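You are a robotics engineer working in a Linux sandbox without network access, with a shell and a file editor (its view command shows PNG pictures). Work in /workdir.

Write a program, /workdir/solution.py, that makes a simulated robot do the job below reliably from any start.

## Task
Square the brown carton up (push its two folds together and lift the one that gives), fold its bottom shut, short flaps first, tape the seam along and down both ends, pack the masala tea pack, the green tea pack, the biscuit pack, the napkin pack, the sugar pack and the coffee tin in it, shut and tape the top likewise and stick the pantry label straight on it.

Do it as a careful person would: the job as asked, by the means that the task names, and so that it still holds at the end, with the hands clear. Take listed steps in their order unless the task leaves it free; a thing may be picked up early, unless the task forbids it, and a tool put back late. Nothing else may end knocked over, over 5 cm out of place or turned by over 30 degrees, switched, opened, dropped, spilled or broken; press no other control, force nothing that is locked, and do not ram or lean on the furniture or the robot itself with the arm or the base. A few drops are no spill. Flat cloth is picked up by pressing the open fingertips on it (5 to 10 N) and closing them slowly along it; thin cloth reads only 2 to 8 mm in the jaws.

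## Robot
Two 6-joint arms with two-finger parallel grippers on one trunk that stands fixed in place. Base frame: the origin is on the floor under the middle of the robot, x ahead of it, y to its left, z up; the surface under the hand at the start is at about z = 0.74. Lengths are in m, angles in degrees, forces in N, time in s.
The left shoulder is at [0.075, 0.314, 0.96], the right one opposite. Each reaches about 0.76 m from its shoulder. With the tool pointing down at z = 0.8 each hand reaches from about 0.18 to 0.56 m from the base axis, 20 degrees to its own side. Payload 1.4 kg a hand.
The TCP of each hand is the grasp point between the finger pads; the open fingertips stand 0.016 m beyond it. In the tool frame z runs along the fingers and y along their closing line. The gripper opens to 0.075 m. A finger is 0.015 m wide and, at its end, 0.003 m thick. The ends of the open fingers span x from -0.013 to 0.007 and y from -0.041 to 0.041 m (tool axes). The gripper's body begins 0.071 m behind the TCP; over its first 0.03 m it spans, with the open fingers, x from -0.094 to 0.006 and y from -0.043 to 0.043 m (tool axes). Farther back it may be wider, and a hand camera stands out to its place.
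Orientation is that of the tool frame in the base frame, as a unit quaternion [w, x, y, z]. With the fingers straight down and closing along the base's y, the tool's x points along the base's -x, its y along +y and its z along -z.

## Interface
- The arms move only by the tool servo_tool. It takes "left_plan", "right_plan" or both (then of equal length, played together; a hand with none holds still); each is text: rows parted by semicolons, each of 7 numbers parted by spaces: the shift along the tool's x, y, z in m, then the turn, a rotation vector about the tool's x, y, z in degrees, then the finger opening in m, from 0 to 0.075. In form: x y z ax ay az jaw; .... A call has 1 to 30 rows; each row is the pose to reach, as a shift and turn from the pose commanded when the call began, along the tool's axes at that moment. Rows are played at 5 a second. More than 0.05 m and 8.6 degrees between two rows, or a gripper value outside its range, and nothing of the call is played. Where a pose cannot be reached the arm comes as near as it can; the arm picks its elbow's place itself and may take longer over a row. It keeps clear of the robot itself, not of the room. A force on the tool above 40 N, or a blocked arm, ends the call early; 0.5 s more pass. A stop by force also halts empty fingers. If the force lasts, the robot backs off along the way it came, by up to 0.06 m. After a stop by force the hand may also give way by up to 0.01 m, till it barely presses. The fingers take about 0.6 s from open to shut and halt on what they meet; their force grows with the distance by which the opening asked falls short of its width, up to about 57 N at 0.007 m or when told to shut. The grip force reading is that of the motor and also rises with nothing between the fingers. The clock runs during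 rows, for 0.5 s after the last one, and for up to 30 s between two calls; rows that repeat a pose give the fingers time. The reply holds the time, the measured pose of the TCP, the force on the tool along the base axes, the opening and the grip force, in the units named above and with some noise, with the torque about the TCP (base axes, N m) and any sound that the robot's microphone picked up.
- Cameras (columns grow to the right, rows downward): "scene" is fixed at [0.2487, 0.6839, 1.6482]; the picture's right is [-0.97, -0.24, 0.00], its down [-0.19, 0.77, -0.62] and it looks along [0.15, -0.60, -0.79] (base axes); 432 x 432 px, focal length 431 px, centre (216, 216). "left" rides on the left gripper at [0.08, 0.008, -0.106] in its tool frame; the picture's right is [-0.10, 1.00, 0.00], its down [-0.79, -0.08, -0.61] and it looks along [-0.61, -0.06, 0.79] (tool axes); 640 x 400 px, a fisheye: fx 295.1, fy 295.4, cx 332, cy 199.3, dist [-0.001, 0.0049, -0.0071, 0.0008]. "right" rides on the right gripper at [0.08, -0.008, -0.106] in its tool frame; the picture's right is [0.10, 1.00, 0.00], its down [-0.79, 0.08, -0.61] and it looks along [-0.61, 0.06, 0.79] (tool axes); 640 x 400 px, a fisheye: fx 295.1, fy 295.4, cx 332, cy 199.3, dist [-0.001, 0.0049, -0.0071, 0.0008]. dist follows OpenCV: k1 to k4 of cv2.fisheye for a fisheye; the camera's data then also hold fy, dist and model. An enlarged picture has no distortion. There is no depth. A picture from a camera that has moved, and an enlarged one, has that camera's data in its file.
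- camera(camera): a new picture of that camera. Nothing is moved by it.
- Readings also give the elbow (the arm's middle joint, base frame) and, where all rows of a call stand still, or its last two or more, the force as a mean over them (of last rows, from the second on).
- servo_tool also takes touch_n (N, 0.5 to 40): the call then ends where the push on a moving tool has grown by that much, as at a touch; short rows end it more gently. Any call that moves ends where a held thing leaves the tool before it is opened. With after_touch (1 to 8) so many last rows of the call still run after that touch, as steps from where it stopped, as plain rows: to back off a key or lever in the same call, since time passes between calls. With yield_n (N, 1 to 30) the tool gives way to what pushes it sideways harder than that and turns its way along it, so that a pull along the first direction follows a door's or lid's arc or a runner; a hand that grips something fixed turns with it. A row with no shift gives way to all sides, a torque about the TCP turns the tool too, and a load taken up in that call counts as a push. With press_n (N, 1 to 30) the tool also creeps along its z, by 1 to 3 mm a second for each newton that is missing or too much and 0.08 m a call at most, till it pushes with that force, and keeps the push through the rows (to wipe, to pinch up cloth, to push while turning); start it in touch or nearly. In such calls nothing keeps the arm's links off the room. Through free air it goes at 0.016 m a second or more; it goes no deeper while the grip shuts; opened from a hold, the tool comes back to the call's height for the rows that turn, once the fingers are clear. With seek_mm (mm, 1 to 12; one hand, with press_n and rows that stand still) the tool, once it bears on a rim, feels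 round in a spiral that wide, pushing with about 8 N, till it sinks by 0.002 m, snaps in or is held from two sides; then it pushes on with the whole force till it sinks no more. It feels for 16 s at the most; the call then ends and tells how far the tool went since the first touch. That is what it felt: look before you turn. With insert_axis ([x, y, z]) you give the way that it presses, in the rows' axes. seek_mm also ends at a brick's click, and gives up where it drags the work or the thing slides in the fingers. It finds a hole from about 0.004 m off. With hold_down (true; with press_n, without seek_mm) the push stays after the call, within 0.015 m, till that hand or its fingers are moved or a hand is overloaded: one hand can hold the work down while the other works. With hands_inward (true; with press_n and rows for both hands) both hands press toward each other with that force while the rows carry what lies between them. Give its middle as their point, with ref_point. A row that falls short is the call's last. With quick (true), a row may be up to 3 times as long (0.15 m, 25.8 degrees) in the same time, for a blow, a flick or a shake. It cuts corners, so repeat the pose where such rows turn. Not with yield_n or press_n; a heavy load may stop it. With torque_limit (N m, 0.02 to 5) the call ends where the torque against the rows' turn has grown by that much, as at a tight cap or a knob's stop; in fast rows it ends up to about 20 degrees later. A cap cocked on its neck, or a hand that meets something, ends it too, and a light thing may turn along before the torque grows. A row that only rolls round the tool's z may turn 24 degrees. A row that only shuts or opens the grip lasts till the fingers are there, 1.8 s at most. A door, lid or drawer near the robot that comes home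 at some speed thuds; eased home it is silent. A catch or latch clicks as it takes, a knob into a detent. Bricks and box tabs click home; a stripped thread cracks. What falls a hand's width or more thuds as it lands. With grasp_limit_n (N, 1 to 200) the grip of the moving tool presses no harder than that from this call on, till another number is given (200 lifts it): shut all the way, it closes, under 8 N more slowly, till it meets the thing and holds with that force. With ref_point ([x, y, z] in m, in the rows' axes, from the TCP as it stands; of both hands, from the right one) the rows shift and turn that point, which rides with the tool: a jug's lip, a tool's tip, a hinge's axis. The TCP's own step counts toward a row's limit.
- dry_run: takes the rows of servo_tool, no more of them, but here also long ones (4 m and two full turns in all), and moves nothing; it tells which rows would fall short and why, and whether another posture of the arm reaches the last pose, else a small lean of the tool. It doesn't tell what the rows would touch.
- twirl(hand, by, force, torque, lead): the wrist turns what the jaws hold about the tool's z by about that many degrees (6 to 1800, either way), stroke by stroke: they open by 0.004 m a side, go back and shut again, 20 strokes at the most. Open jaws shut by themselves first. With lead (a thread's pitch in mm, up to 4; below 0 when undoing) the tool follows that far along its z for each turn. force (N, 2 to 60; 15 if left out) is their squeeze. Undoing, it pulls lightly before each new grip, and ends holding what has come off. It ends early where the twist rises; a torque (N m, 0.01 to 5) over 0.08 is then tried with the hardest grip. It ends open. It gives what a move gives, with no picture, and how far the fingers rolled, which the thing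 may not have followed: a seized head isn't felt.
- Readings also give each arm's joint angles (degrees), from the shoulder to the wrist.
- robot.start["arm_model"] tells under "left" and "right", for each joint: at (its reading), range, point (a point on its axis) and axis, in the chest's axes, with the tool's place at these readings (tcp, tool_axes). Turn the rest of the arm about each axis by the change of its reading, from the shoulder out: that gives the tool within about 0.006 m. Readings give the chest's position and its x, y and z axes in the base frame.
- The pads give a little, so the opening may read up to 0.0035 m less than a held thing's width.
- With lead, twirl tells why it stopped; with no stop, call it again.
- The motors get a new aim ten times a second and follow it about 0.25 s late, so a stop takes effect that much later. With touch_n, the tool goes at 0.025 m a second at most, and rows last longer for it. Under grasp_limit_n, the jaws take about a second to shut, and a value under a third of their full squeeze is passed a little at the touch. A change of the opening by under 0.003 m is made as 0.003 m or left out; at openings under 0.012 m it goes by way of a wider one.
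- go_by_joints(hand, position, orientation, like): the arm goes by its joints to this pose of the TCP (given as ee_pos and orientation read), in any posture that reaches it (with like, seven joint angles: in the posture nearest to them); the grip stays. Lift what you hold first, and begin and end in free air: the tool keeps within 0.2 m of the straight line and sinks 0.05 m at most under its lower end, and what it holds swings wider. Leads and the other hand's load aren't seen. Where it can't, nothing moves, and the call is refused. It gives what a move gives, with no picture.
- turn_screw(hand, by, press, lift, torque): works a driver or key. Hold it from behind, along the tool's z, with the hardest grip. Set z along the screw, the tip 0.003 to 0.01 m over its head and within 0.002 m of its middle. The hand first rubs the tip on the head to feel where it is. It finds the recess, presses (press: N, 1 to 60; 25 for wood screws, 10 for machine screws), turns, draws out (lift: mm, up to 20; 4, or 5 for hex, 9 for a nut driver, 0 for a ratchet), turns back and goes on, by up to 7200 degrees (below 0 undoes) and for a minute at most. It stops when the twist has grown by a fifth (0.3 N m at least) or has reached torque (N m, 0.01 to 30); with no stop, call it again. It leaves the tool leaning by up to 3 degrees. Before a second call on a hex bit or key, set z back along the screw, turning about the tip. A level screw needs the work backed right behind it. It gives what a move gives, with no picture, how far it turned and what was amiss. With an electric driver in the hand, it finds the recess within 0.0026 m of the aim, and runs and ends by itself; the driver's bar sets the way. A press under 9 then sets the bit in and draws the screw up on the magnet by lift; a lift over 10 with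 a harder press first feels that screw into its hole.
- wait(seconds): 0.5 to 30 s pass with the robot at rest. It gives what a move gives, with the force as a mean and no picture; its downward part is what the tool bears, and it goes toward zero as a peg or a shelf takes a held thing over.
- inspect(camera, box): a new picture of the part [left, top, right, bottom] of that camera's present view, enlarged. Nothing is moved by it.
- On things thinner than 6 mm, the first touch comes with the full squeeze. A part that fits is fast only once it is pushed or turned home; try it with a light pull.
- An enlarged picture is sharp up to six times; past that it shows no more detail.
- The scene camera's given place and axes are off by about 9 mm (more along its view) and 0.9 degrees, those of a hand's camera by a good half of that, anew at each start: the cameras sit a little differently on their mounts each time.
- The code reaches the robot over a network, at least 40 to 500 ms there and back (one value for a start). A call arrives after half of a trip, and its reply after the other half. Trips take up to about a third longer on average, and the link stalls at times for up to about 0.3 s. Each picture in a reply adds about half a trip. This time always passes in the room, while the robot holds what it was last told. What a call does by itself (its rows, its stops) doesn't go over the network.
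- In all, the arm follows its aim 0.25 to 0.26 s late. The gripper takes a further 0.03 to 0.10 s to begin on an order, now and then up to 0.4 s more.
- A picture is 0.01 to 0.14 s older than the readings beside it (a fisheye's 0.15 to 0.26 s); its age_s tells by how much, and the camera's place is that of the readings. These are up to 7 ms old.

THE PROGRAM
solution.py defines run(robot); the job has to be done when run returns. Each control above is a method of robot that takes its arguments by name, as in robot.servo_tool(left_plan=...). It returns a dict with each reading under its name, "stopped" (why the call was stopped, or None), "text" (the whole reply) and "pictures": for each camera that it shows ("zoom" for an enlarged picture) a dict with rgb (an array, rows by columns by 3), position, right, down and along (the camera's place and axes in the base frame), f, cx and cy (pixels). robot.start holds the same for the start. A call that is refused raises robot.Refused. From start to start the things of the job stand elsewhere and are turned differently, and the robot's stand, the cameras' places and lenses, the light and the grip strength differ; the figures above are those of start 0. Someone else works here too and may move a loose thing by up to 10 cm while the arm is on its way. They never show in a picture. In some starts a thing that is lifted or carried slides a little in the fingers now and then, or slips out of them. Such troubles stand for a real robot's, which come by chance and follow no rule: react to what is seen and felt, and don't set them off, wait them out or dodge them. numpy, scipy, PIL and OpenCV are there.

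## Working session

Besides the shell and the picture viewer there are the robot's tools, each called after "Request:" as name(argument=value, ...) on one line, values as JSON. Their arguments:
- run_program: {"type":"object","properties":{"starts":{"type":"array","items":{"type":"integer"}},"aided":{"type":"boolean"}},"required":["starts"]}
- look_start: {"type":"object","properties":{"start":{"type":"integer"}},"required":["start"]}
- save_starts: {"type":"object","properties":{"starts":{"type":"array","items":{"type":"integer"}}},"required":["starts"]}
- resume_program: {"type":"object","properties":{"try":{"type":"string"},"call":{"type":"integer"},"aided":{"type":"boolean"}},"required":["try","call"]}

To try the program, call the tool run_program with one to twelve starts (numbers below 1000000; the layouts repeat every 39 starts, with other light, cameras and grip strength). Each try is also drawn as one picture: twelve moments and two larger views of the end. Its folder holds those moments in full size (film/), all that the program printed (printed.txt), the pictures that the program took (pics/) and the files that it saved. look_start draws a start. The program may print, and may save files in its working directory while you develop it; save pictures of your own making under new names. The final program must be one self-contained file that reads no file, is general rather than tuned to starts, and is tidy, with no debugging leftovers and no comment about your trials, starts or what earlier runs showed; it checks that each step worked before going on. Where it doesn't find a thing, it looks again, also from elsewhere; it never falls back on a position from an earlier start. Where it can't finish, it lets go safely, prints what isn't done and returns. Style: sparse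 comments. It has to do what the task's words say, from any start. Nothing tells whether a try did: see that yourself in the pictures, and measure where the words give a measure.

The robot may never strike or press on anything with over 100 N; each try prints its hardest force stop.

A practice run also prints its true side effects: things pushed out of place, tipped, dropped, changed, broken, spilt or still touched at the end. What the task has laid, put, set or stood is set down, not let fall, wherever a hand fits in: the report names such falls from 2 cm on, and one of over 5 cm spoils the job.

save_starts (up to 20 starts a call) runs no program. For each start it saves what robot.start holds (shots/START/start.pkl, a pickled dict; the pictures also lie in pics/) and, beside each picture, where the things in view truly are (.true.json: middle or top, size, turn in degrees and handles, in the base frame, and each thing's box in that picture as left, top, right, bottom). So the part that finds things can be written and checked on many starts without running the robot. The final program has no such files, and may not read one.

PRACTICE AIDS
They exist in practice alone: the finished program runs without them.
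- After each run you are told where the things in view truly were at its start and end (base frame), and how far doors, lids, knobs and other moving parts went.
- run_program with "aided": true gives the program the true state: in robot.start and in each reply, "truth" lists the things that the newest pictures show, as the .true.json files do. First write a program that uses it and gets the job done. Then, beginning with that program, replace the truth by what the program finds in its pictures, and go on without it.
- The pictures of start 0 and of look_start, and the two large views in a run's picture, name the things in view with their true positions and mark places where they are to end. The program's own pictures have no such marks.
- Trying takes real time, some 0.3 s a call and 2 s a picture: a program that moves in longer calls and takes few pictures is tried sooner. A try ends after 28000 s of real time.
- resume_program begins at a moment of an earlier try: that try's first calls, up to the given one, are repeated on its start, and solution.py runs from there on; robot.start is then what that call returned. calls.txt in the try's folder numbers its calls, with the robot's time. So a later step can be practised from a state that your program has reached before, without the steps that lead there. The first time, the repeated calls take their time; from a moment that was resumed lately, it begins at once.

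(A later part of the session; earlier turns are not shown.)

```bash
cd /workdir; cmp solution.py final_v4.py && echo same; python3 tools/lint.py; wc solution.py; cat tools/ends.py; python3 tools/ends.py runs/127_start45[4-9] runs/127_start46[01]; ls runs | tail -12
```

```text
same
unused run
undefined set()
long []
  2879  18993 144024 solution.py
import sys,glob,os,numpy as np
from PIL import Image,ImageDraw
exec(open('/workdir/tools/lib.py').read())
# undistorted crop of the carton from the last two hand pictures of each run
ims=[]
for R in sys.argv[1:]:
    P=sorted(glob.glob(R+'/pics/*.png'),key=lambda f:int(os.path.basename(f).split('_')[0]))[-2:]
    for f in P:
        v=load(f); c=vec(.42,-.03,.8); d=c-v.pose.p; Rm=frame(d,x=np.cross(d,Z)); n=400; fo=n/2/(0.19/np.linalg.norm(d))
        w=View(dict(rgb=v.rgb,position=v.pose.p,along=Rm[:,2],right=Rm[:,0],f=fo,cx=n/2,cy=n/2))
        im=v.sample(v.pose.p+w.rays(np.stack(np.indices((n,n))[::-1],-1))).astype(float)
        im=Image.fromarray(np.clip(im*min(2.2,230/np.percentile(im,99)),0,255).astype(np.uint8)); ImageDraw.Draw(im).text((4,4),R[-8:]+' '+os.path.basename(f),fill=(255,255,0)); ims.append(np.array(im))
save(grid(ims,4))
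126_start447
126_start451
126_start452
126_start453
127_start454
127_start455
127_start456
127_start457
127_start458
127_start459
127_start460
127_start461
```

View /tmp/m.png

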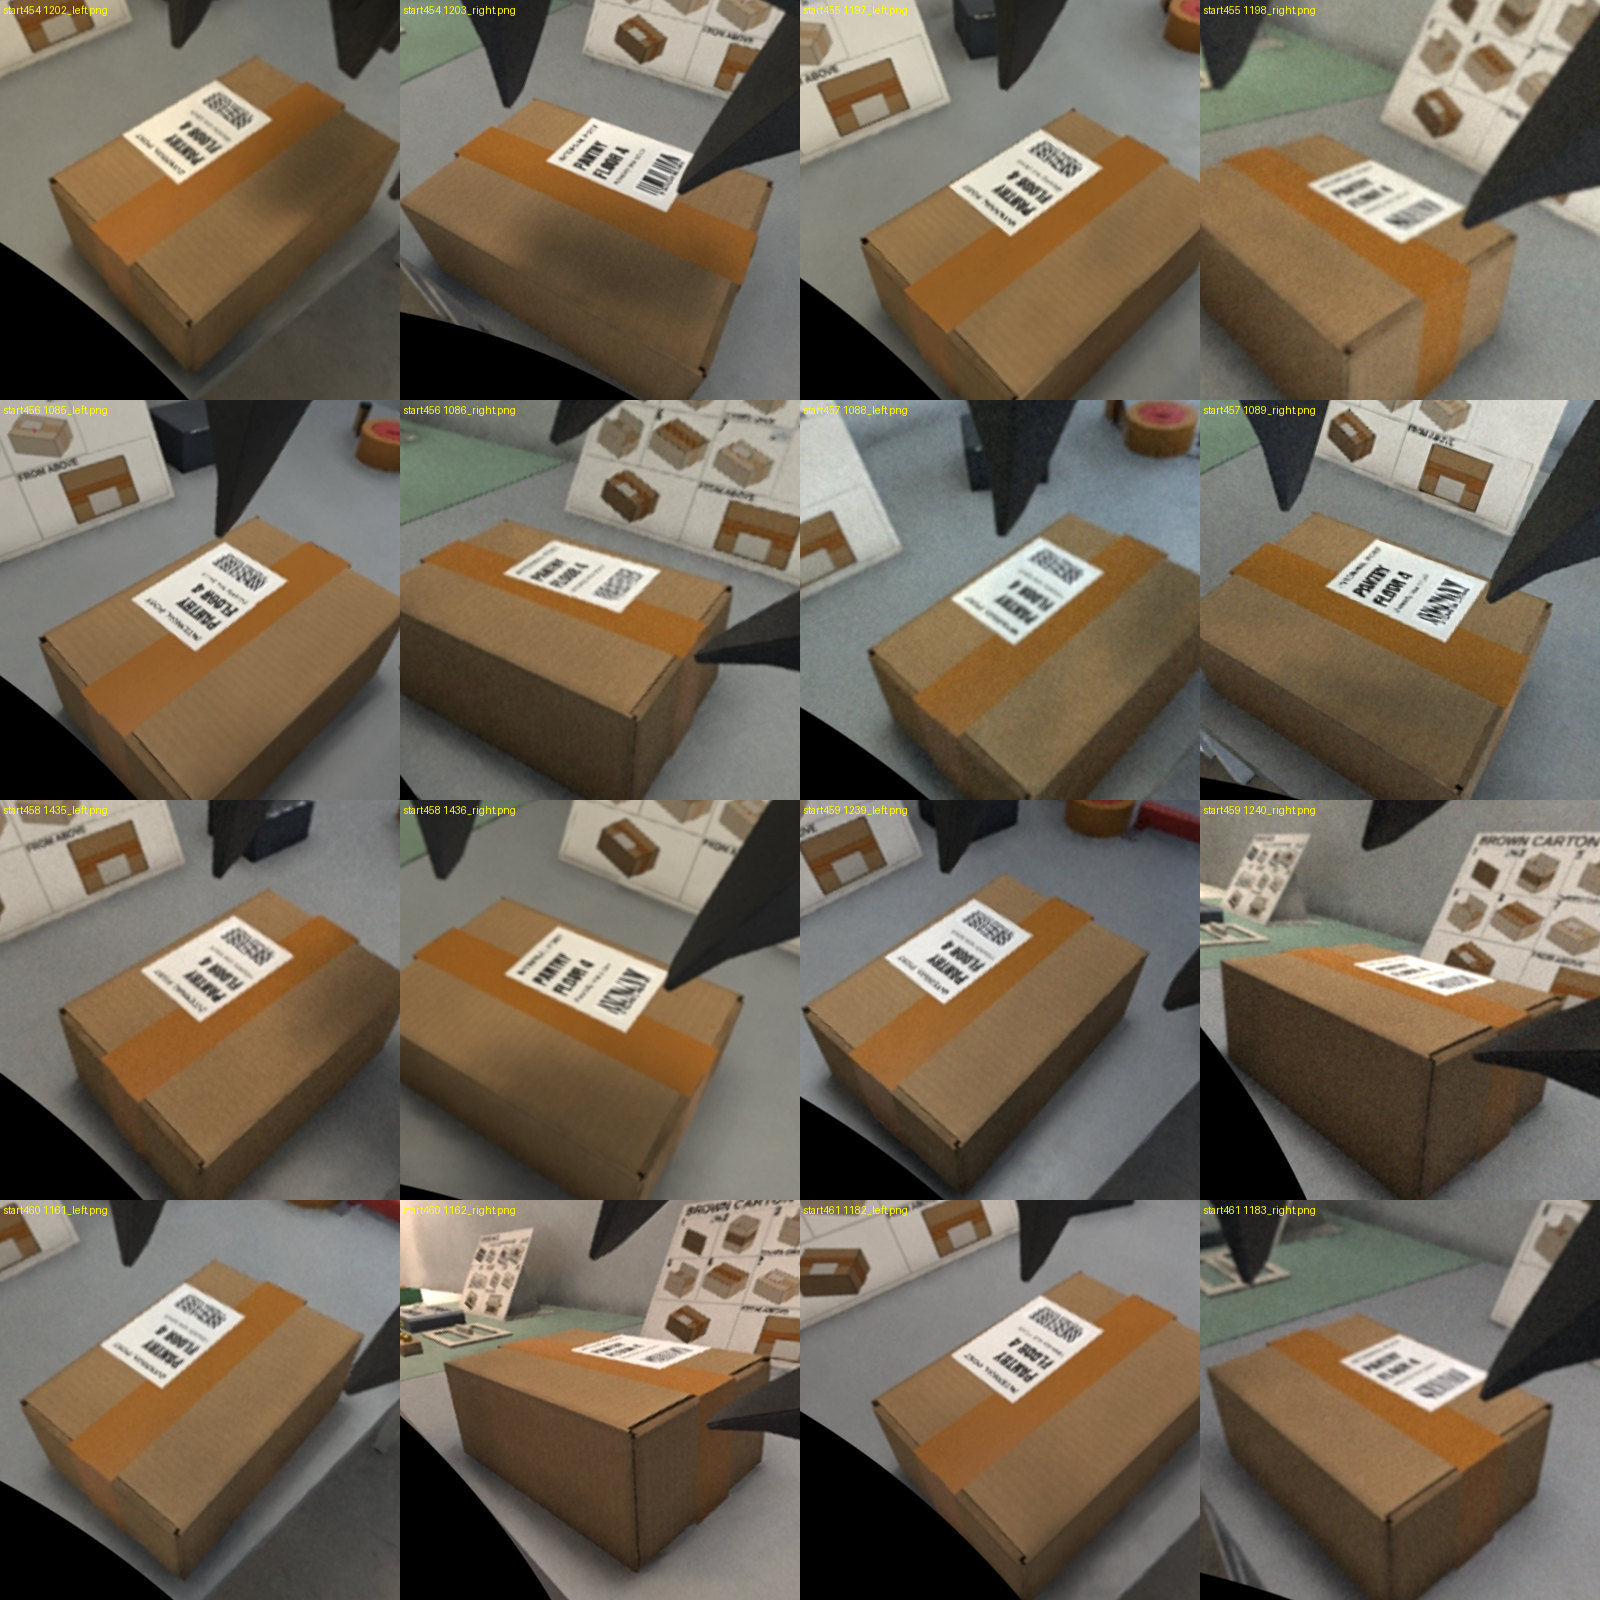

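```bash
cd /workdir; ls runs/127_start458; cat runs/127_start458/printed.txt; cat tools/pics.py
```

```text
calls.txt
film
film.png
pics
printed.txt
solution.py
The carton is packed, taped and labelled.
import sys,glob,os,numpy as np
from PIL import Image,ImageDraw
R=sys.argv[1].rstrip('/')+'/'; want=[int(a) for a in sys.argv[2:]]
cams=[c for c in (l.split() for l in open(R+'calls.txt')) if c[-1] in('camera','inspect')]
P=sorted(glob.glob(R+'pics/*.png'),key=lambda f:int(os.path.basename(f).split('_')[0])); P=[p for p in P if not os.path.basename(p).startswith('000')]
ims=[]
for c,p in zip(cams,P):
    if int(c[0]) in want:
        a=np.array(Image.open(p).convert('RGB')).astype(float); im=Image.fromarray(np.clip(a*min(2,235/np.percentile(a,99)),0,255).astype(np.uint8)).crop((80,0,560,400)).resize((400,333))
        ImageDraw.Draw(im).text((4,4),f'c{c[0]} t{c[1]} {os.path.basename(p)}',fill=(255,255,0)); ims.append(np.array(im))
ims+=[0*ims[0]]*(-len(ims)%4)
Image.fromarray(np.vstack([np.hstack(ims[k:k+4]) for k in range(0,len(ims),4)])).save('/tmp/m.png')
```

Request:
run_program(starts=[462,463,464,465,466,467,468,469])

```text
start 462: the program ran to its end; ended at 2315 s after 1020 calls; force stops 0; side effects: none; picture: runs/128_start462/film.png
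truly, at the start (base frame, m): brown carton middle [0.365, -0.001, 0.742], turned -96.0 degrees; masala tea pack middle [0.348, 0.227, 0.76], turned 18.0 degrees; brown carton inside top [0.321, 0.004, 0.828], turned -96.0 degrees; green tea pack middle [0.25, 0.361, 0.76], turned 6.0 degrees; biscuit pack middle [0.553, -0.059, 0.755], turned 92.0 degrees; napkin pack middle [0.431, 0.321, 0.753], turned 2.0 degrees; sugar pack middle [0.54, 0.354, 0.757], turned -167.0 degrees; coffee tin middle [0.591, 0.094, 0.76], turned 14.0 degrees; pantry label middle [0.633, -0.245, 0.815], turned -90.0 degrees; brown carton front bottom flap middle [0.272, 0.009, 0.742], turned to 0.0 degrees (shut 90.0, open 0.0); brown carton back bottom flap middle [0.253, -0.16, 0.752], turned to 0.0 degrees (shut 90.0, open 0.0); brown carton left bottom flap middle [0.28, 0.048, 0.749], turned to 0.0 degrees (shut 90.0, open 0.0); brown carton back wall middle [0.346, -0.17, 0.752], turned to 178.0 degrees (shut 90.0, open 0.0); brown carton left wall middle [0.369, 0.039, 0.749], turned to 2.0 degrees (shut 90.0, open 0.0); brown carton front top flap middle [0.458, -0.012, 0.742], turned to 0.0 degrees (shut 90.0, open 0.0); brown carton back top flap middle [0.44, -0.181, 0.752], turned to 0.0 degrees (shut 90.0, open 0.0)
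truly, at the end (base frame, m): brown carton middle [0.459, -0.019, 0.792], turned -86.0 degrees; pantry label middle [0.415, -0.03, 0.845], turned 5.0 degrees; red tape gun middle [0.407, -0.443, 0.769], turned 11.0 degrees; brown carton right wall middle [0.381, -0.154, 0.792], turned to 88.2 degrees (shut 90.0, open 0.0); brown carton right top flap middle [0.377, -0.111, 0.839], turned to 90.4 degrees (shut 90.0, open 0.0); brown carton left wall middle [0.364, 0.099, 0.792], turned to 88.2 degrees (shut 90.0, open 0.0); brown carton right bottom flap middle [0.377, -0.111, 0.745], turned to 89.7 degrees (shut 90.0, open 0.0); brown carton left top flap middle [0.368, 0.056, 0.839], turned to 89.9 degrees (shut 90.0, open 0.0)
truly, parts that move: brown carton front bottom flap turns from 90 (shut) to 0 (open) degrees: 0 at the start, 0 to 90.3 on the way, 90 at the end; brown carton back bottom flap turns from 90 (shut) to 0 (open) degrees: 0 at the start, -13.3 to 90.3 on the way, 90 at the end; brown carton left bottom flap turns from 90 (shut) to 0 (open) degrees: 0 at the start, 0 to 150.1 on the way, 89.7 at the end; brown carton back wall turns from 90 (shut) to 0 (open) degrees: 178 at the start, 45 to 178 on the way, 91.8 at the end; brown carton left wall turns from 90 (shut) to 0 (open) degrees: 2 at the start, 2 to 135 on the way, 88.2 at the end; brown carton front top flap turns from 90 (shut) to 0 (open) degrees: 0 at the start, 0 to 90.3 on the way, 90.2 at the end; brown carton back top flap turns from 90 (shut) to 0 (open) degrees: 0 at the start, -11.4 to 90.3 on the way, 90 at the end; brown carton left top flap turns from 90 (shut) to 0 (open) degrees: 0 at the start, 0 to 123.3 on the way, 89.9 at the end
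Trying again to stick the label on: the label does not sit straight on the carton.
The carton is packed, taped and labelled.

start 463: the program ran to its end; ended at 2411 s after 1024 calls; force stops 0; side effects: none; picture: runs/128_start463/film.png
truly, at the start (base frame, m): brown carton middle [0.493, -0.151, 0.742], turned -77.0 degrees; masala tea pack middle [0.323, 0.064, 0.76], turned 155.0 degrees; brown carton inside top [0.45, -0.161, 0.828], turned -77.0 degrees; green tea pack middle [0.595, 0.175, 0.76], turned -13.0 degrees; biscuit pack middle [0.337, 0.172, 0.755], turned 161.0 degrees; napkin pack middle [0.477, 0.273, 0.753], turned 4.0 degrees; sugar pack middle [0.462, 0.132, 0.757], turned 15.0 degrees; coffee tin middle [0.476, 0.049, 0.76], turned 2.0 degrees; pantry label middle [0.752, -0.338, 0.815], turned -116.0 degrees; brown carton front bottom flap middle [0.402, -0.172, 0.742], turned to 0.0 degrees (shut 90.0, open 0.0); brown carton left bottom flap middle [0.397, -0.132, 0.749], turned to 0.0 degrees (shut 90.0, open 0.0); brown carton back bottom flap middle [0.439, -0.338, 0.752], turned to 0.0 degrees (shut 90.0, open 0.0); brown carton left wall middle [0.485, -0.112, 0.749], turned to 2.0 degrees (shut 90.0, open 0.0); brown carton back wall middle [0.531, -0.317, 0.752], turned to 178.0 degrees (shut 90.0, open 0.0); fuse carrier middle [0.343, 0.7, 0.765], turned 180.0 degrees; parts board middle [0.343, 0.7, 0.757], turned -90.0 degrees
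truly, at the end (base frame, m): brown carton middle [0.471, -0.032, 0.792], turned -87.0 degrees; pantry label middle [0.43, -0.044, 0.845], turned 3.0 degrees; red tape gun middle [0.535, -0.58, 0.769], turned 14.0 degrees; brown carton right wall middle [0.391, -0.163, 0.792], turned to 90.3 degrees (shut 90.0, open 0.0); brown carton right top flap middle [0.389, -0.12, 0.839], turned to 89.9 degrees (shut 90.0, open 0.0); brown carton left wall middle [0.377, 0.09, 0.792], turned to 90.3 degrees (shut 90.0, open 0.0); brown carton right bottom flap middle [0.389, -0.12, 0.745], turned to 89.7 degrees (shut 90.0, open 0.0); brown carton left top flap middle [0.379, 0.047, 0.839], turned to 89.9 degrees (shut 90.0, open 0.0)
truly, parts that move: brown carton front bottom flap turns from 90 (shut) to 0 (open) degrees: 0 at the start, 0 to 90.3 on the way, 90 at the end; brown carton left bottom flap turns from 90 (shut) to 0 (open) degrees: 0 at the start, 0 to 149 on the way, 89.7 at the end; brown carton back bottom flap turns from 90 (shut) to 0 (open) degrees: 0 at the start, -13.4 to 90.3 on the way, 90 at the end; brown carton left wall turns from 90 (shut) to 0 (open) degrees: 2 at the start, 2 to 135 on the way, 90.3 at the end; brown carton back wall turns from 90 (shut) to 0 (open) degrees: 178 at the start, 45 to 178 on the way, 89.7 at the end; brown carton back top flap turns from 90 (shut) to 0 (open) degrees: 0 at the start, -9.6 to 90.3 on the way, 90 at the end; brown carton left top flap turns from 90 (shut) to 0 (open) degrees: 0 at the start, 0 to 122.2 on the way, 89.9 at the end; brown carton front top flap turns from 90 (shut) to 0 (open) degrees: 0 at the start, -0.4 to 90.3 on the way, 90.2 at the end
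The carton is packed, taped and labelled.

start 464: the program ran to its end; ended at 2351 s after 1038 calls; force stops 0; side effects: none; picture: runs/128_start464/film.png
truly, at the start (base frame, m): brown carton middle [0.35, -0.123, 0.742], turned -80.0 degrees; masala tea pack middle [0.365, 0.139, 0.76], turned -3.0 degrees; brown carton inside top [0.306, -0.131, 0.828], turned -80.0 degrees; green tea pack middle [0.334, 0.261, 0.76], turned 10.0 degrees; biscuit pack middle [0.591, 0.014, 0.755], turned -117.0 degrees; napkin pack middle [0.595, 0.269, 0.753], turned 73.0 degrees; sugar pack middle [0.484, 0.279, 0.757], turned 41.0 degrees; coffee tin middle [0.599, 0.16, 0.76], turned -96.0 degrees; pantry label middle [0.722, -0.321, 0.815], turned -119.0 degrees; brown carton left wall middle [0.343, -0.084, 0.749], turned to 2.0 degrees (shut 90.0, open 0.0); brown carton back wall middle [0.378, -0.291, 0.752], turned to 178.0 degrees (shut 90.0, open 0.0); brown carton front bottom flap middle [0.258, -0.139, 0.742], turned to 0.0 degrees (shut 90.0, open 0.0); brown carton left bottom flap middle [0.255, -0.099, 0.749], turned to 0.0 degrees (shut 90.0, open 0.0); brown carton front top flap middle [0.443, -0.108, 0.742], turned to 0.0 degrees (shut 90.0, open 0.0); brown carton left top flap middle [0.432, -0.069, 0.749], turned to 0.0 degrees (shut 90.0, open 0.0); brown carton back bottom flap middle [0.286, -0.306, 0.752], turned to 0.0 degrees (shut 90.0, open 0.0)
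truly, at the end (base frame, m): brown carton middle [0.464, -0.022, 0.792], turned -86.0 degrees; pantry label middle [0.421, -0.034, 0.845], turned 2.0 degrees; red tape gun middle [0.44, -0.532, 0.769], turned 32.0 degrees; brown carton right wall middle [0.387, -0.156, 0.792], turned to 89.7 degrees (shut 90.0, open 0.0); brown carton right top flap middle [0.383, -0.113, 0.839], turned to 90.0 degrees (shut 90.0, open 0.0); brown carton left wall middle [0.367, 0.097, 0.792], turned to 89.7 degrees (shut 90.0, open 0.0); brown carton right bottom flap middle [0.383, -0.113, 0.745], turned to 89.7 degrees (shut 90.0, open 0.0); brown carton left top flap middle [0.371, 0.054, 0.839], turned to 90.0 degrees (shut 90.0, open 0.0)
truly, parts that move: brown carton left wall turns from 90 (shut) to 0 (open) degrees: 2 at the start, 2 to 135 on the way, 89.7 at the end; brown carton back wall turns from 90 (shut) to 0 (open) degrees: 178 at the start, 45 to 178 on the way, 90.3 at the end; brown carton front bottom flap turns from 90 (shut) to 0 (open) degrees: 0 at the start, 0 to 90.3 on the way, 90 at the end; brown carton left bottom flap turns from 90 (shut) to 0 (open) degrees: 0 at the start, 0 to 149.8 on the way, 89.7 at the end; brown carton front top flap turns from 90 (shut) to 0 (open) degrees: 0 at the start, -0.8 to 90.3 on the way, 90.2 at the end; brown carton left top flap turns from 90 (shut) to 0 (open) degrees: 0 at the start, 0 to 122.7 on the way, 90 at the end; brown carton back bottom flap turns from 90 (shut) to 0 (open) degrees: 0 at the start, -12.7 to 90.4 on the way, 90 at the end; brown carton back top flap turns from 90 (shut) to 0 (open) degrees: 0 at the start, -11.3 to 90.3 on the way, 89.9 at the end
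The carton is packed, taped and labelled.

start 465: the program ran to its end; ended at 2601 s after 1182 calls; force stops 0; side effects: none; picture: runs/128_start465/film.png
truly, at the start (base frame, m): brown carton middle [0.483, -0.02, 0.742], turned -90.0 degrees; masala tea pack middle [0.356, 0.151, 0.76], turned -5.0 degrees; brown carton inside top [0.438, -0.02, 0.828], turned -90.0 degrees; green tea pack middle [0.492, 0.158, 0.76], turned 175.0 degrees; biscuit pack middle [0.665, -0.056, 0.755], turned -86.0 degrees; napkin pack middle [0.502, 0.371, 0.753], turned 165.0 degrees; sugar pack middle [0.639, 0.348, 0.757], turned 173.0 degrees; coffee tin middle [0.659, 0.264, 0.76], turned 151.0 degrees; pantry label middle [0.733, -0.245, 0.815], turned -90.0 degrees; brown carton back bottom flap middle [0.389, -0.19, 0.752], turned to 0.0 degrees (shut 90.0, open 0.0); brown carton front bottom flap middle [0.389, -0.02, 0.742], turned to 0.0 degrees (shut 90.0, open 0.0); brown carton right bottom flap middle [0.393, -0.23, 0.745], turned to -0.0 degrees (shut 90.0, open 0.0); brown carton left bottom flap middle [0.393, 0.02, 0.749], turned to 0.0 degrees (shut 90.0, open 0.0); brown carton back wall middle [0.483, -0.19, 0.752], turned to 178.0 degrees (shut 90.0, open 0.0); brown carton right wall middle [0.483, -0.23, 0.745], turned to 2.0 degrees (shut 90.0, open 0.0); brown carton left wall middle [0.483, 0.02, 0.749], turned to 2.0 degrees (shut 90.0, open 0.0)
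truly, at the end (base frame, m): brown carton middle [0.516, -0.019, 0.792], turned -82.0 degrees; pantry label middle [0.48, -0.034, 0.845], turned 9.0 degrees; red tape gun middle [0.506, -0.441, 0.769], turned 12.0 degrees; brown carton right wall middle [0.448, -0.159, 0.792], turned to 89.1 degrees (shut 90.0, open 0.0); brown carton right top flap middle [0.441, -0.116, 0.839], turned to 90.0 degrees (shut 90.0, open 0.0); parts board middle [0.393, 0.8, 0.757], turned -90.0 degrees; brown carton left wall middle [0.411, 0.092, 0.792], turned to 89.1 degrees (shut 90.0, open 0.0)
truly, parts that move: brown carton back bottom flap turns from 90 (shut) to 0 (open) degrees: 0 at the start, -12.2 to 90.3 on the way, 90 at the end; brown carton front bottom flap turns from 90 (shut) to 0 (open) degrees: 0 at the start, -1.8 to 90.3 on the way, 90 at the end; brown carton right bottom flap turns from 90 (shut) to 0 (open) degrees: -0 at the start, -0.1 to 147.6 on the way, 89.7 at the end; brown carton left bottom flap turns from 90 (shut) to 0 (open) degrees: 0 at the start, 0 to 149.6 on the way, 89.7 at the end; brown carton back wall turns from 90 (shut) to 0 (open) degrees: 178 at the start, 45 to 178 on the way, 90.9 at the end; brown carton right wall turns from 90 (shut) to 0 (open) degrees: 2 at the start, 2 to 135 on the way, 89.1 at the end; brown carton left wall turns from 90 (shut) to 0 (open) degrees: 2 at the start, 2 to 104.9 on the way, 89.1 at the end; brown carton right top flap turns from 90 (shut) to 0 (open) degrees: -0 at the start, -0 to 140.9 on the way, 90 at the end
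The carton is packed, taped and labelled.

start 466: the program ran to its end; ended at 3046 s after 1596 calls; force stops 0; side effects: none; picture: runs/128_start466/film.png
truly, at the start (base frame, m): brown carton middle [0.34, -0.042, 0.742], turned -77.0 degrees; masala tea pack middle [0.426, 0.248, 0.76], turned 149.0 degrees; brown carton inside top [0.297, -0.052, 0.828], turned -77.0 degrees; green tea pack middle [0.309, 0.199, 0.76], turned 138.0 degrees; biscuit pack middle [0.611, -0.076, 0.755], turned -81.0 degrees; napkin pack middle [0.572, 0.25, 0.753], turned -104.0 degrees; sugar pack middle [0.617, -0.283, 0.757], turned 69.0 degrees; coffee tin middle [0.619, 0.072, 0.76], turned -146.0 degrees; pantry label middle [0.76, -0.376, 0.815], turned -80.0 degrees; brown carton front bottom flap middle [0.249, -0.064, 0.742], turned to 0.0 degrees (shut 90.0, open 0.0); brown carton back bottom flap middle [0.289, -0.229, 0.752], turned to 0.0 degrees (shut 90.0, open 0.0); brown carton back wall middle [0.38, -0.207, 0.752], turned to 178.0 degrees (shut 90.0, open 0.0); brown carton left bottom flap middle [0.244, -0.024, 0.749], turned to 0.0 degrees (shut 90.0, open 0.0); brown carton left wall middle [0.331, -0.003, 0.749], turned to 2.0 degrees (shut 90.0, open 0.0); brown carton front top flap middle [0.432, -0.02, 0.742], turned to 0.0 degrees (shut 90.0, open 0.0); brown carton back top flap middle [0.471, -0.185, 0.752], turned to 0.0 degrees (shut 90.0, open 0.0)
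truly, at the end (base frame, m): brown carton middle [0.265, -0.11, 0.792], turned 94.0 degrees; masala tea pack middle [0.418, -0.179, 0.767], turned 93.0 degrees; brown carton inside top [0.351, -0.105, 0.748], turned 94.0 degrees; green tea pack middle [0.297, -0.19, 0.767], turned -84.0 degrees; biscuit pack middle [0.36, -0.183, 0.762], turned 93.0 degrees; napkin pack middle [0.577, 0.256, 0.765], turned -121.0 degrees; sugar pack middle [0.314, 0.292, 0.757], turned 0.0 degrees; coffee tin middle [0.619, 0.072, 0.76], turned -146.0 degrees; pantry label middle [0.76, -0.376, 0.815], turned -80.0 degrees; brown carton left top flap middle [0.36, -0.23, 0.882], turned to 0.8 degrees (shut 90.0, open 0.0); red tape gun middle [0.454, -0.538, 0.769], turned 20.0 degrees; fuse carrier middle [0.343, 0.65, 0.765], turned 180.0 degrees; brown carton left wall middle [0.36, -0.23, 0.792], turned to 89.5 degrees (shut 90.0, open 0.0); parts board middle [0.343, 0.65, 0.757], turned -90.0 degrees; brown carton front top flap middle [0.266, -0.11, 0.886], turned to 1.1 degrees (shut 90.0, open 0.0); brown carton left bottom flap middle [0.357, -0.187, 0.746], turned to 89.9 degrees (shut 90.0, open 0.0)
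truly, parts that move: brown carton front bottom flap turns from 90 (shut) to 0 (open) degrees: 0 at the start, -2.1 to 90.4 on the way, 90.2 at the end; brown carton back bottom flap turns from 90 (shut) to 0 (open) degrees: 0 at the start, -12.5 to 90.4 on the way, 90.1 at the end; brown carton back wall turns from 90 (shut) to 0 (open) degrees: 178 at the start, 45 to 178 on the way, 90.5 at the end; brown carton left bottom flap turns from 90 (shut) to 0 (open) degrees: 0 at the start, 0 to 150.6 on the way, 89.9 at the end; brown carton left wall turns from 90 (shut) to 0 (open) degrees: 2 at the start, 2 to 135 on the way, 89.5 at the end; brown carton front top flap turns from 90 (shut) to 0 (open) degrees: 0 at the start, -0.1 to 2.2 on the way, 1.1 at the end; brown carton back top flap turns from 90 (shut) to 0 (open) degrees: 0 at the start, -11.4 to 2.3 on the way, -0.5 at the end; brown carton left top flap turns from 90 (shut) to 0 (open) degrees: 0 at the start, 0 to 2.3 on the way, 0.8 at the end
Trying again to pack the goods: the napkin pack is out of reach.
Trying again to pack the goods: the napkin pack is out of reach.
Stopped: the napkin pack was lost. Not done: pack the goods, fold the short top flaps, fold the long top flaps, tape the top from one end, turn the carton round again, tape the top from the other end, put the tape gun back, stick the label on, take the hands away.

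start 467: the program ran to its end; ended at 2420 s after 1028 calls; force stops 0; side effects: none; picture: runs/128_start467/film.png
truly, at the start (base frame, m): brown carton middle [0.41, -0.084, 0.742], turned -95.0 degrees; masala tea pack middle [0.405, 0.176, 0.76], turned -128.0 degrees; brown carton inside top [0.365, -0.08, 0.828], turned -95.0 degrees; green tea pack middle [0.637, 0.174, 0.76], turned 19.0 degrees; biscuit pack middle [0.631, -0.157, 0.755], turned 80.0 degrees; napkin pack middle [0.307, 0.144, 0.753], turned 86.0 degrees; sugar pack middle [0.537, 0.248, 0.757], turned -176.0 degrees; coffee tin middle [0.516, 0.138, 0.76], turned 142.0 degrees; pantry label middle [0.672, -0.323, 0.815], turned -69.0 degrees; brown carton front bottom flap middle [0.316, -0.075, 0.742], turned to 0.0 degrees (shut 90.0, open 0.0); brown carton left bottom flap middle [0.324, -0.036, 0.749], turned to 0.0 degrees (shut 90.0, open 0.0); brown carton back bottom flap middle [0.301, -0.245, 0.752], turned to 0.0 degrees (shut 90.0, open 0.0); brown carton left wall middle [0.413, -0.044, 0.749], turned to 2.0 degrees (shut 90.0, open 0.0); brown carton back wall middle [0.394, -0.253, 0.752], turned to 178.0 degrees (shut 90.0, open 0.0); brown carton right bottom flap middle [0.301, -0.285, 0.745], turned to -0.0 degrees (shut 90.0, open 0.0); brown carton right wall middle [0.391, -0.293, 0.745], turned to 2.0 degrees (shut 90.0, open 0.0)
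truly, at the end (base frame, m): brown carton middle [0.449, -0.029, 0.792], turned -87.0 degrees; pantry label middle [0.4, -0.039, 0.845], turned 3.0 degrees; red tape gun middle [0.475, -0.549, 0.769], turned -9.0 degrees; fuse carrier middle [0.343, 0.7, 0.765], turned 180.0 degrees; parts board middle [0.343, 0.7, 0.757], turned -90.0 degrees; brown carton right wall middle [0.369, -0.16, 0.792], turned to 89.8 degrees (shut 90.0, open 0.0); brown carton right top flap middle [0.366, -0.117, 0.839], turned to 90.0 degrees (shut 90.0, open 0.0); cover plate middle [0.503, 0.695, 0.753], turned -90.0 degrees; brown carton left wall middle [0.356, 0.093, 0.792], turned to 89.8 degrees (shut 90.0, open 0.0); brown carton right bottom flap middle [0.366, -0.117, 0.745], turned to 89.7 degrees (shut 90.0, open 0.0); brown carton left top flap middle [0.358, 0.05, 0.839], turned to 90.0 degrees (shut 90.0, open 0.0)
truly, parts that move: brown carton front bottom flap turns from 90 (shut) to 0 (open) degrees: 0 at the start, -2 to 90.3 on the way, 90 at the end; brown carton left bottom flap turns from 90 (shut) to 0 (open) degrees: 0 at the start, 0 to 149.9 on the way, 89.7 at the end; brown carton back bottom flap turns from 90 (shut) to 0 (open) degrees: 0 at the start, -14.8 to 90.4 on the way, 90 at the end; brown carton left wall turns from 90 (shut) to 0 (open) degrees: 2 at the start, 2 to 105.3 on the way, 89.8 at the end; brown carton back wall turns from 90 (shut) to 0 (open) degrees: 178 at the start, 45 to 178 on the way, 90.2 at the end; brown carton right bottom flap turns from 90 (shut) to 0 (open) degrees: -0 at the start, -0 to 148.3 on the way, 89.7 at the end; brown carton right wall turns from 90 (shut) to 0 (open) degrees: 2 at the start, 2 to 135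 on the way, 89.8 at the end; brown carton right top flap turns from 90 (shut) to 0 (open) degrees: -0 at the start, -0 to 141.1 on the way, 90 at the end
The carton is packed, taped and labelled.

start 468: the program ran to its end; ended at 2277 s after 992 calls; force stops 0; side effects: none; picture: runs/128_start468/film.png
truly, at the start (base frame, m): brown carton middle [0.363, -0.033, 0.742], turned -75.0 degrees; masala tea pack middle [0.302, 0.194, 0.76], turned -112.0 degrees; brown carton inside top [0.32, -0.045, 0.828], turned -75.0 degrees; green tea pack middle [0.532, 0.358, 0.76], turned -1.0 degrees; biscuit pack middle [0.609, 0.273, 0.755], turned -144.0 degrees; napkin pack middle [0.407, 0.367, 0.753], turned 167.0 degrees; sugar pack middle [0.639, 0.045, 0.757], turned -67.0 degrees; coffee tin middle [0.478, 0.175, 0.76], turned 41.0 degrees; pantry label middle [0.68, -0.28, 0.815], turned -96.0 degrees; brown carton left bottom flap middle [0.266, -0.018, 0.749], turned to 0.0 degrees (shut 90.0, open 0.0); brown carton front bottom flap middle [0.272, -0.058, 0.742], turned to 0.0 degrees (shut 90.0, open 0.0); brown carton left wall middle [0.353, 0.005, 0.749], turned to 2.0 degrees (shut 90.0, open 0.0); brown carton left top flap middle [0.439, 0.029, 0.749], turned to 0.0 degrees (shut 90.0, open 0.0); brown carton back bottom flap middle [0.316, -0.222, 0.752], turned to 0.0 degrees (shut 90.0, open 0.0); brown carton front top flap middle [0.454, -0.009, 0.742], turned to 0.0 degrees (shut 90.0, open 0.0); brown carton back wall middle [0.407, -0.198, 0.752], turned to 178.0 degrees (shut 90.0, open 0.0)
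truly, at the end (base frame, m): brown carton middle [0.45, -0.03, 0.792], turned -88.0 degrees; pantry label middle [0.409, -0.044, 0.845], turned 2.0 degrees; red tape gun middle [0.44, -0.412, 0.769], turned 25.0 degrees; brown carton right wall middle [0.368, -0.161, 0.792], turned to 89.4 degrees (shut 90.0, open 0.0); brown carton right top flap middle [0.366, -0.118, 0.839], turned to 90.0 degrees (shut 90.0, open 0.0); brown carton left wall middle [0.358, 0.093, 0.792], turned to 89.4 degrees (shut 90.0, open 0.0); brown carton left top flap middle [0.36, 0.049, 0.839], turned to 90.0 degrees (shut 90.0, open 0.0)
truly, parts that move: brown carton left bottom flap turns from 90 (shut) to 0 (open) degrees: 0 at the start, 0 to 151 on the way, 89.7 at the end; brown carton front bottom flap turns from 90 (shut) to 0 (open) degrees: 0 at the start, -2.7 to 90.4 on the way, 90 at the end; brown carton left wall turns from 90 (shut) to 0 (open) degrees: 2 at the start, 2 to 135 on the way, 89.4 at the end; brown carton left top flap turns from 90 (shut) to 0 (open) degrees: 0 at the start, 0 to 124.3 on the way, 90 at the end; brown carton back bottom flap turns from 90 (shut) to 0 (open) degrees: 0 at the start, -14.2 to 90.4 on the way, 90 at the end; brown carton front top flap turns from 90 (shut) to 0 (open) degrees: 0 at the start, -0.7 to 90.3 on the way, 90.2 at the end; brown carton back wall turns from 90 (shut) to 0 (open) degrees: 178 at the start, 45 to 178 on the way, 90.6 at the end; brown carton back top flap turns from 90 (shut) to 0 (open) degrees: 0 at the start, -10.6 to 90.3 on the way, 89.9 at the end
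The carton is packed, taped and labelled.

start 469: the program ran to its end; ended at 2710 s after 1122 calls; force stops 0; side effects: none; picture: runs/128_start469/film.png
truly, at the start (base frame, m): brown carton middle [0.472, -0.022, 0.742], turned -91.0 degrees; masala tea pack middle [0.377, 0.191, 0.76], turned 21.0 degrees; brown carton inside top [0.428, -0.021, 0.828], turned -91.0 degrees; green tea pack middle [0.52, 0.388, 0.76], turned 103.0 degrees; biscuit pack middle [0.589, 0.2, 0.755], turned -115.0 degrees; napkin pack middle [0.385, 0.294, 0.753], turned -133.0 degrees; sugar pack middle [0.664, -0.095, 0.757], turned 129.0 degrees; coffee tin middle [0.691, 0.03, 0.76], turned 93.0 degrees; pantry label middle [0.819, -0.235, 0.815], turned -96.0 degrees; brown carton front bottom flap middle [0.378, -0.02, 0.742], turned to 0.0 degrees (shut 90.0, open 0.0); brown carton back bottom flap middle [0.375, -0.19, 0.752], turned to 0.0 degrees (shut 90.0, open 0.0); brown carton left bottom flap middle [0.383, 0.02, 0.749], turned to 0.0 degrees (shut 90.0, open 0.0); brown carton left wall middle [0.473, 0.018, 0.749], turned to 2.0 degrees (shut 90.0, open 0.0); brown carton back wall middle [0.469, -0.192, 0.752], turned to 178.0 degrees (shut 90.0, open 0.0); brown carton left top flap middle [0.563, 0.017, 0.749], turned to 0.0 degrees (shut 90.0, open 0.0); brown carton front top flap middle [0.566, -0.024, 0.742], turned to 0.0 degrees (shut 90.0, open 0.0)
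truly, at the end (base frame, m): brown carton middle [0.522, -0.021, 0.792], turned -85.0 degrees; pantry label middle [0.487, -0.042, 0.845], turned 7.0 degrees; red tape gun middle [0.488, -0.423, 0.769], turned 4.0 degrees; brown carton right wall middle [0.447, -0.156, 0.792], turned to 89.2 degrees (shut 90.0, open 0.0); brown carton right top flap middle [0.443, -0.113, 0.839], turned to 89.9 degrees (shut 90.0, open 0.0); brown carton left wall middle [0.424, 0.096, 0.792], turned to 89.2 degrees (shut 90.0, open 0.0); brown carton right bottom flap middle [0.443, -0.113, 0.745], turned to 89.7 degrees (shut 90.0, open 0.0)
truly, parts that move: brown carton front bottom flap turns from 90 (shut) to 0 (open) degrees: 0 at the start, -2.2 to 90.3 on the way, 90 at the end; brown carton back bottom flap turns from 90 (shut) to 0 (open) degrees: 0 at the start, -12.6 to 90.3 on the way, 90 at the end; brown carton left bottom flap turns from 90 (shut) to 0 (open) degrees: 0 at the start, 0 to 149.3 on the way, 89.7 at the end; brown carton left wall turns from 90 (shut) to 0 (open) degrees: 2 at the start, 2 to 135 on the way, 89.2 at the end; brown carton back wall turns from 90 (shut) to 0 (open) degrees: 178 at the start, 45 to 178 on the way, 90.8 at the end; brown carton left top flap turns from 90 (shut) to 0 (open) degrees: 0 at the start, 0 to 122.8 on the way, 89.9 at the end; brown carton front top flap turns from 90 (shut) to 0 (open) degrees: 0 at the start, -0.3 to 90.3 on the way, 90.2 at the end; brown carton back top flap turns from 90 (shut) to 0 (open) degrees: 0 at the start, -6.5 to 90.3 on the way, 89.8 at the end
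The carton is packed, taped and labelled.
```

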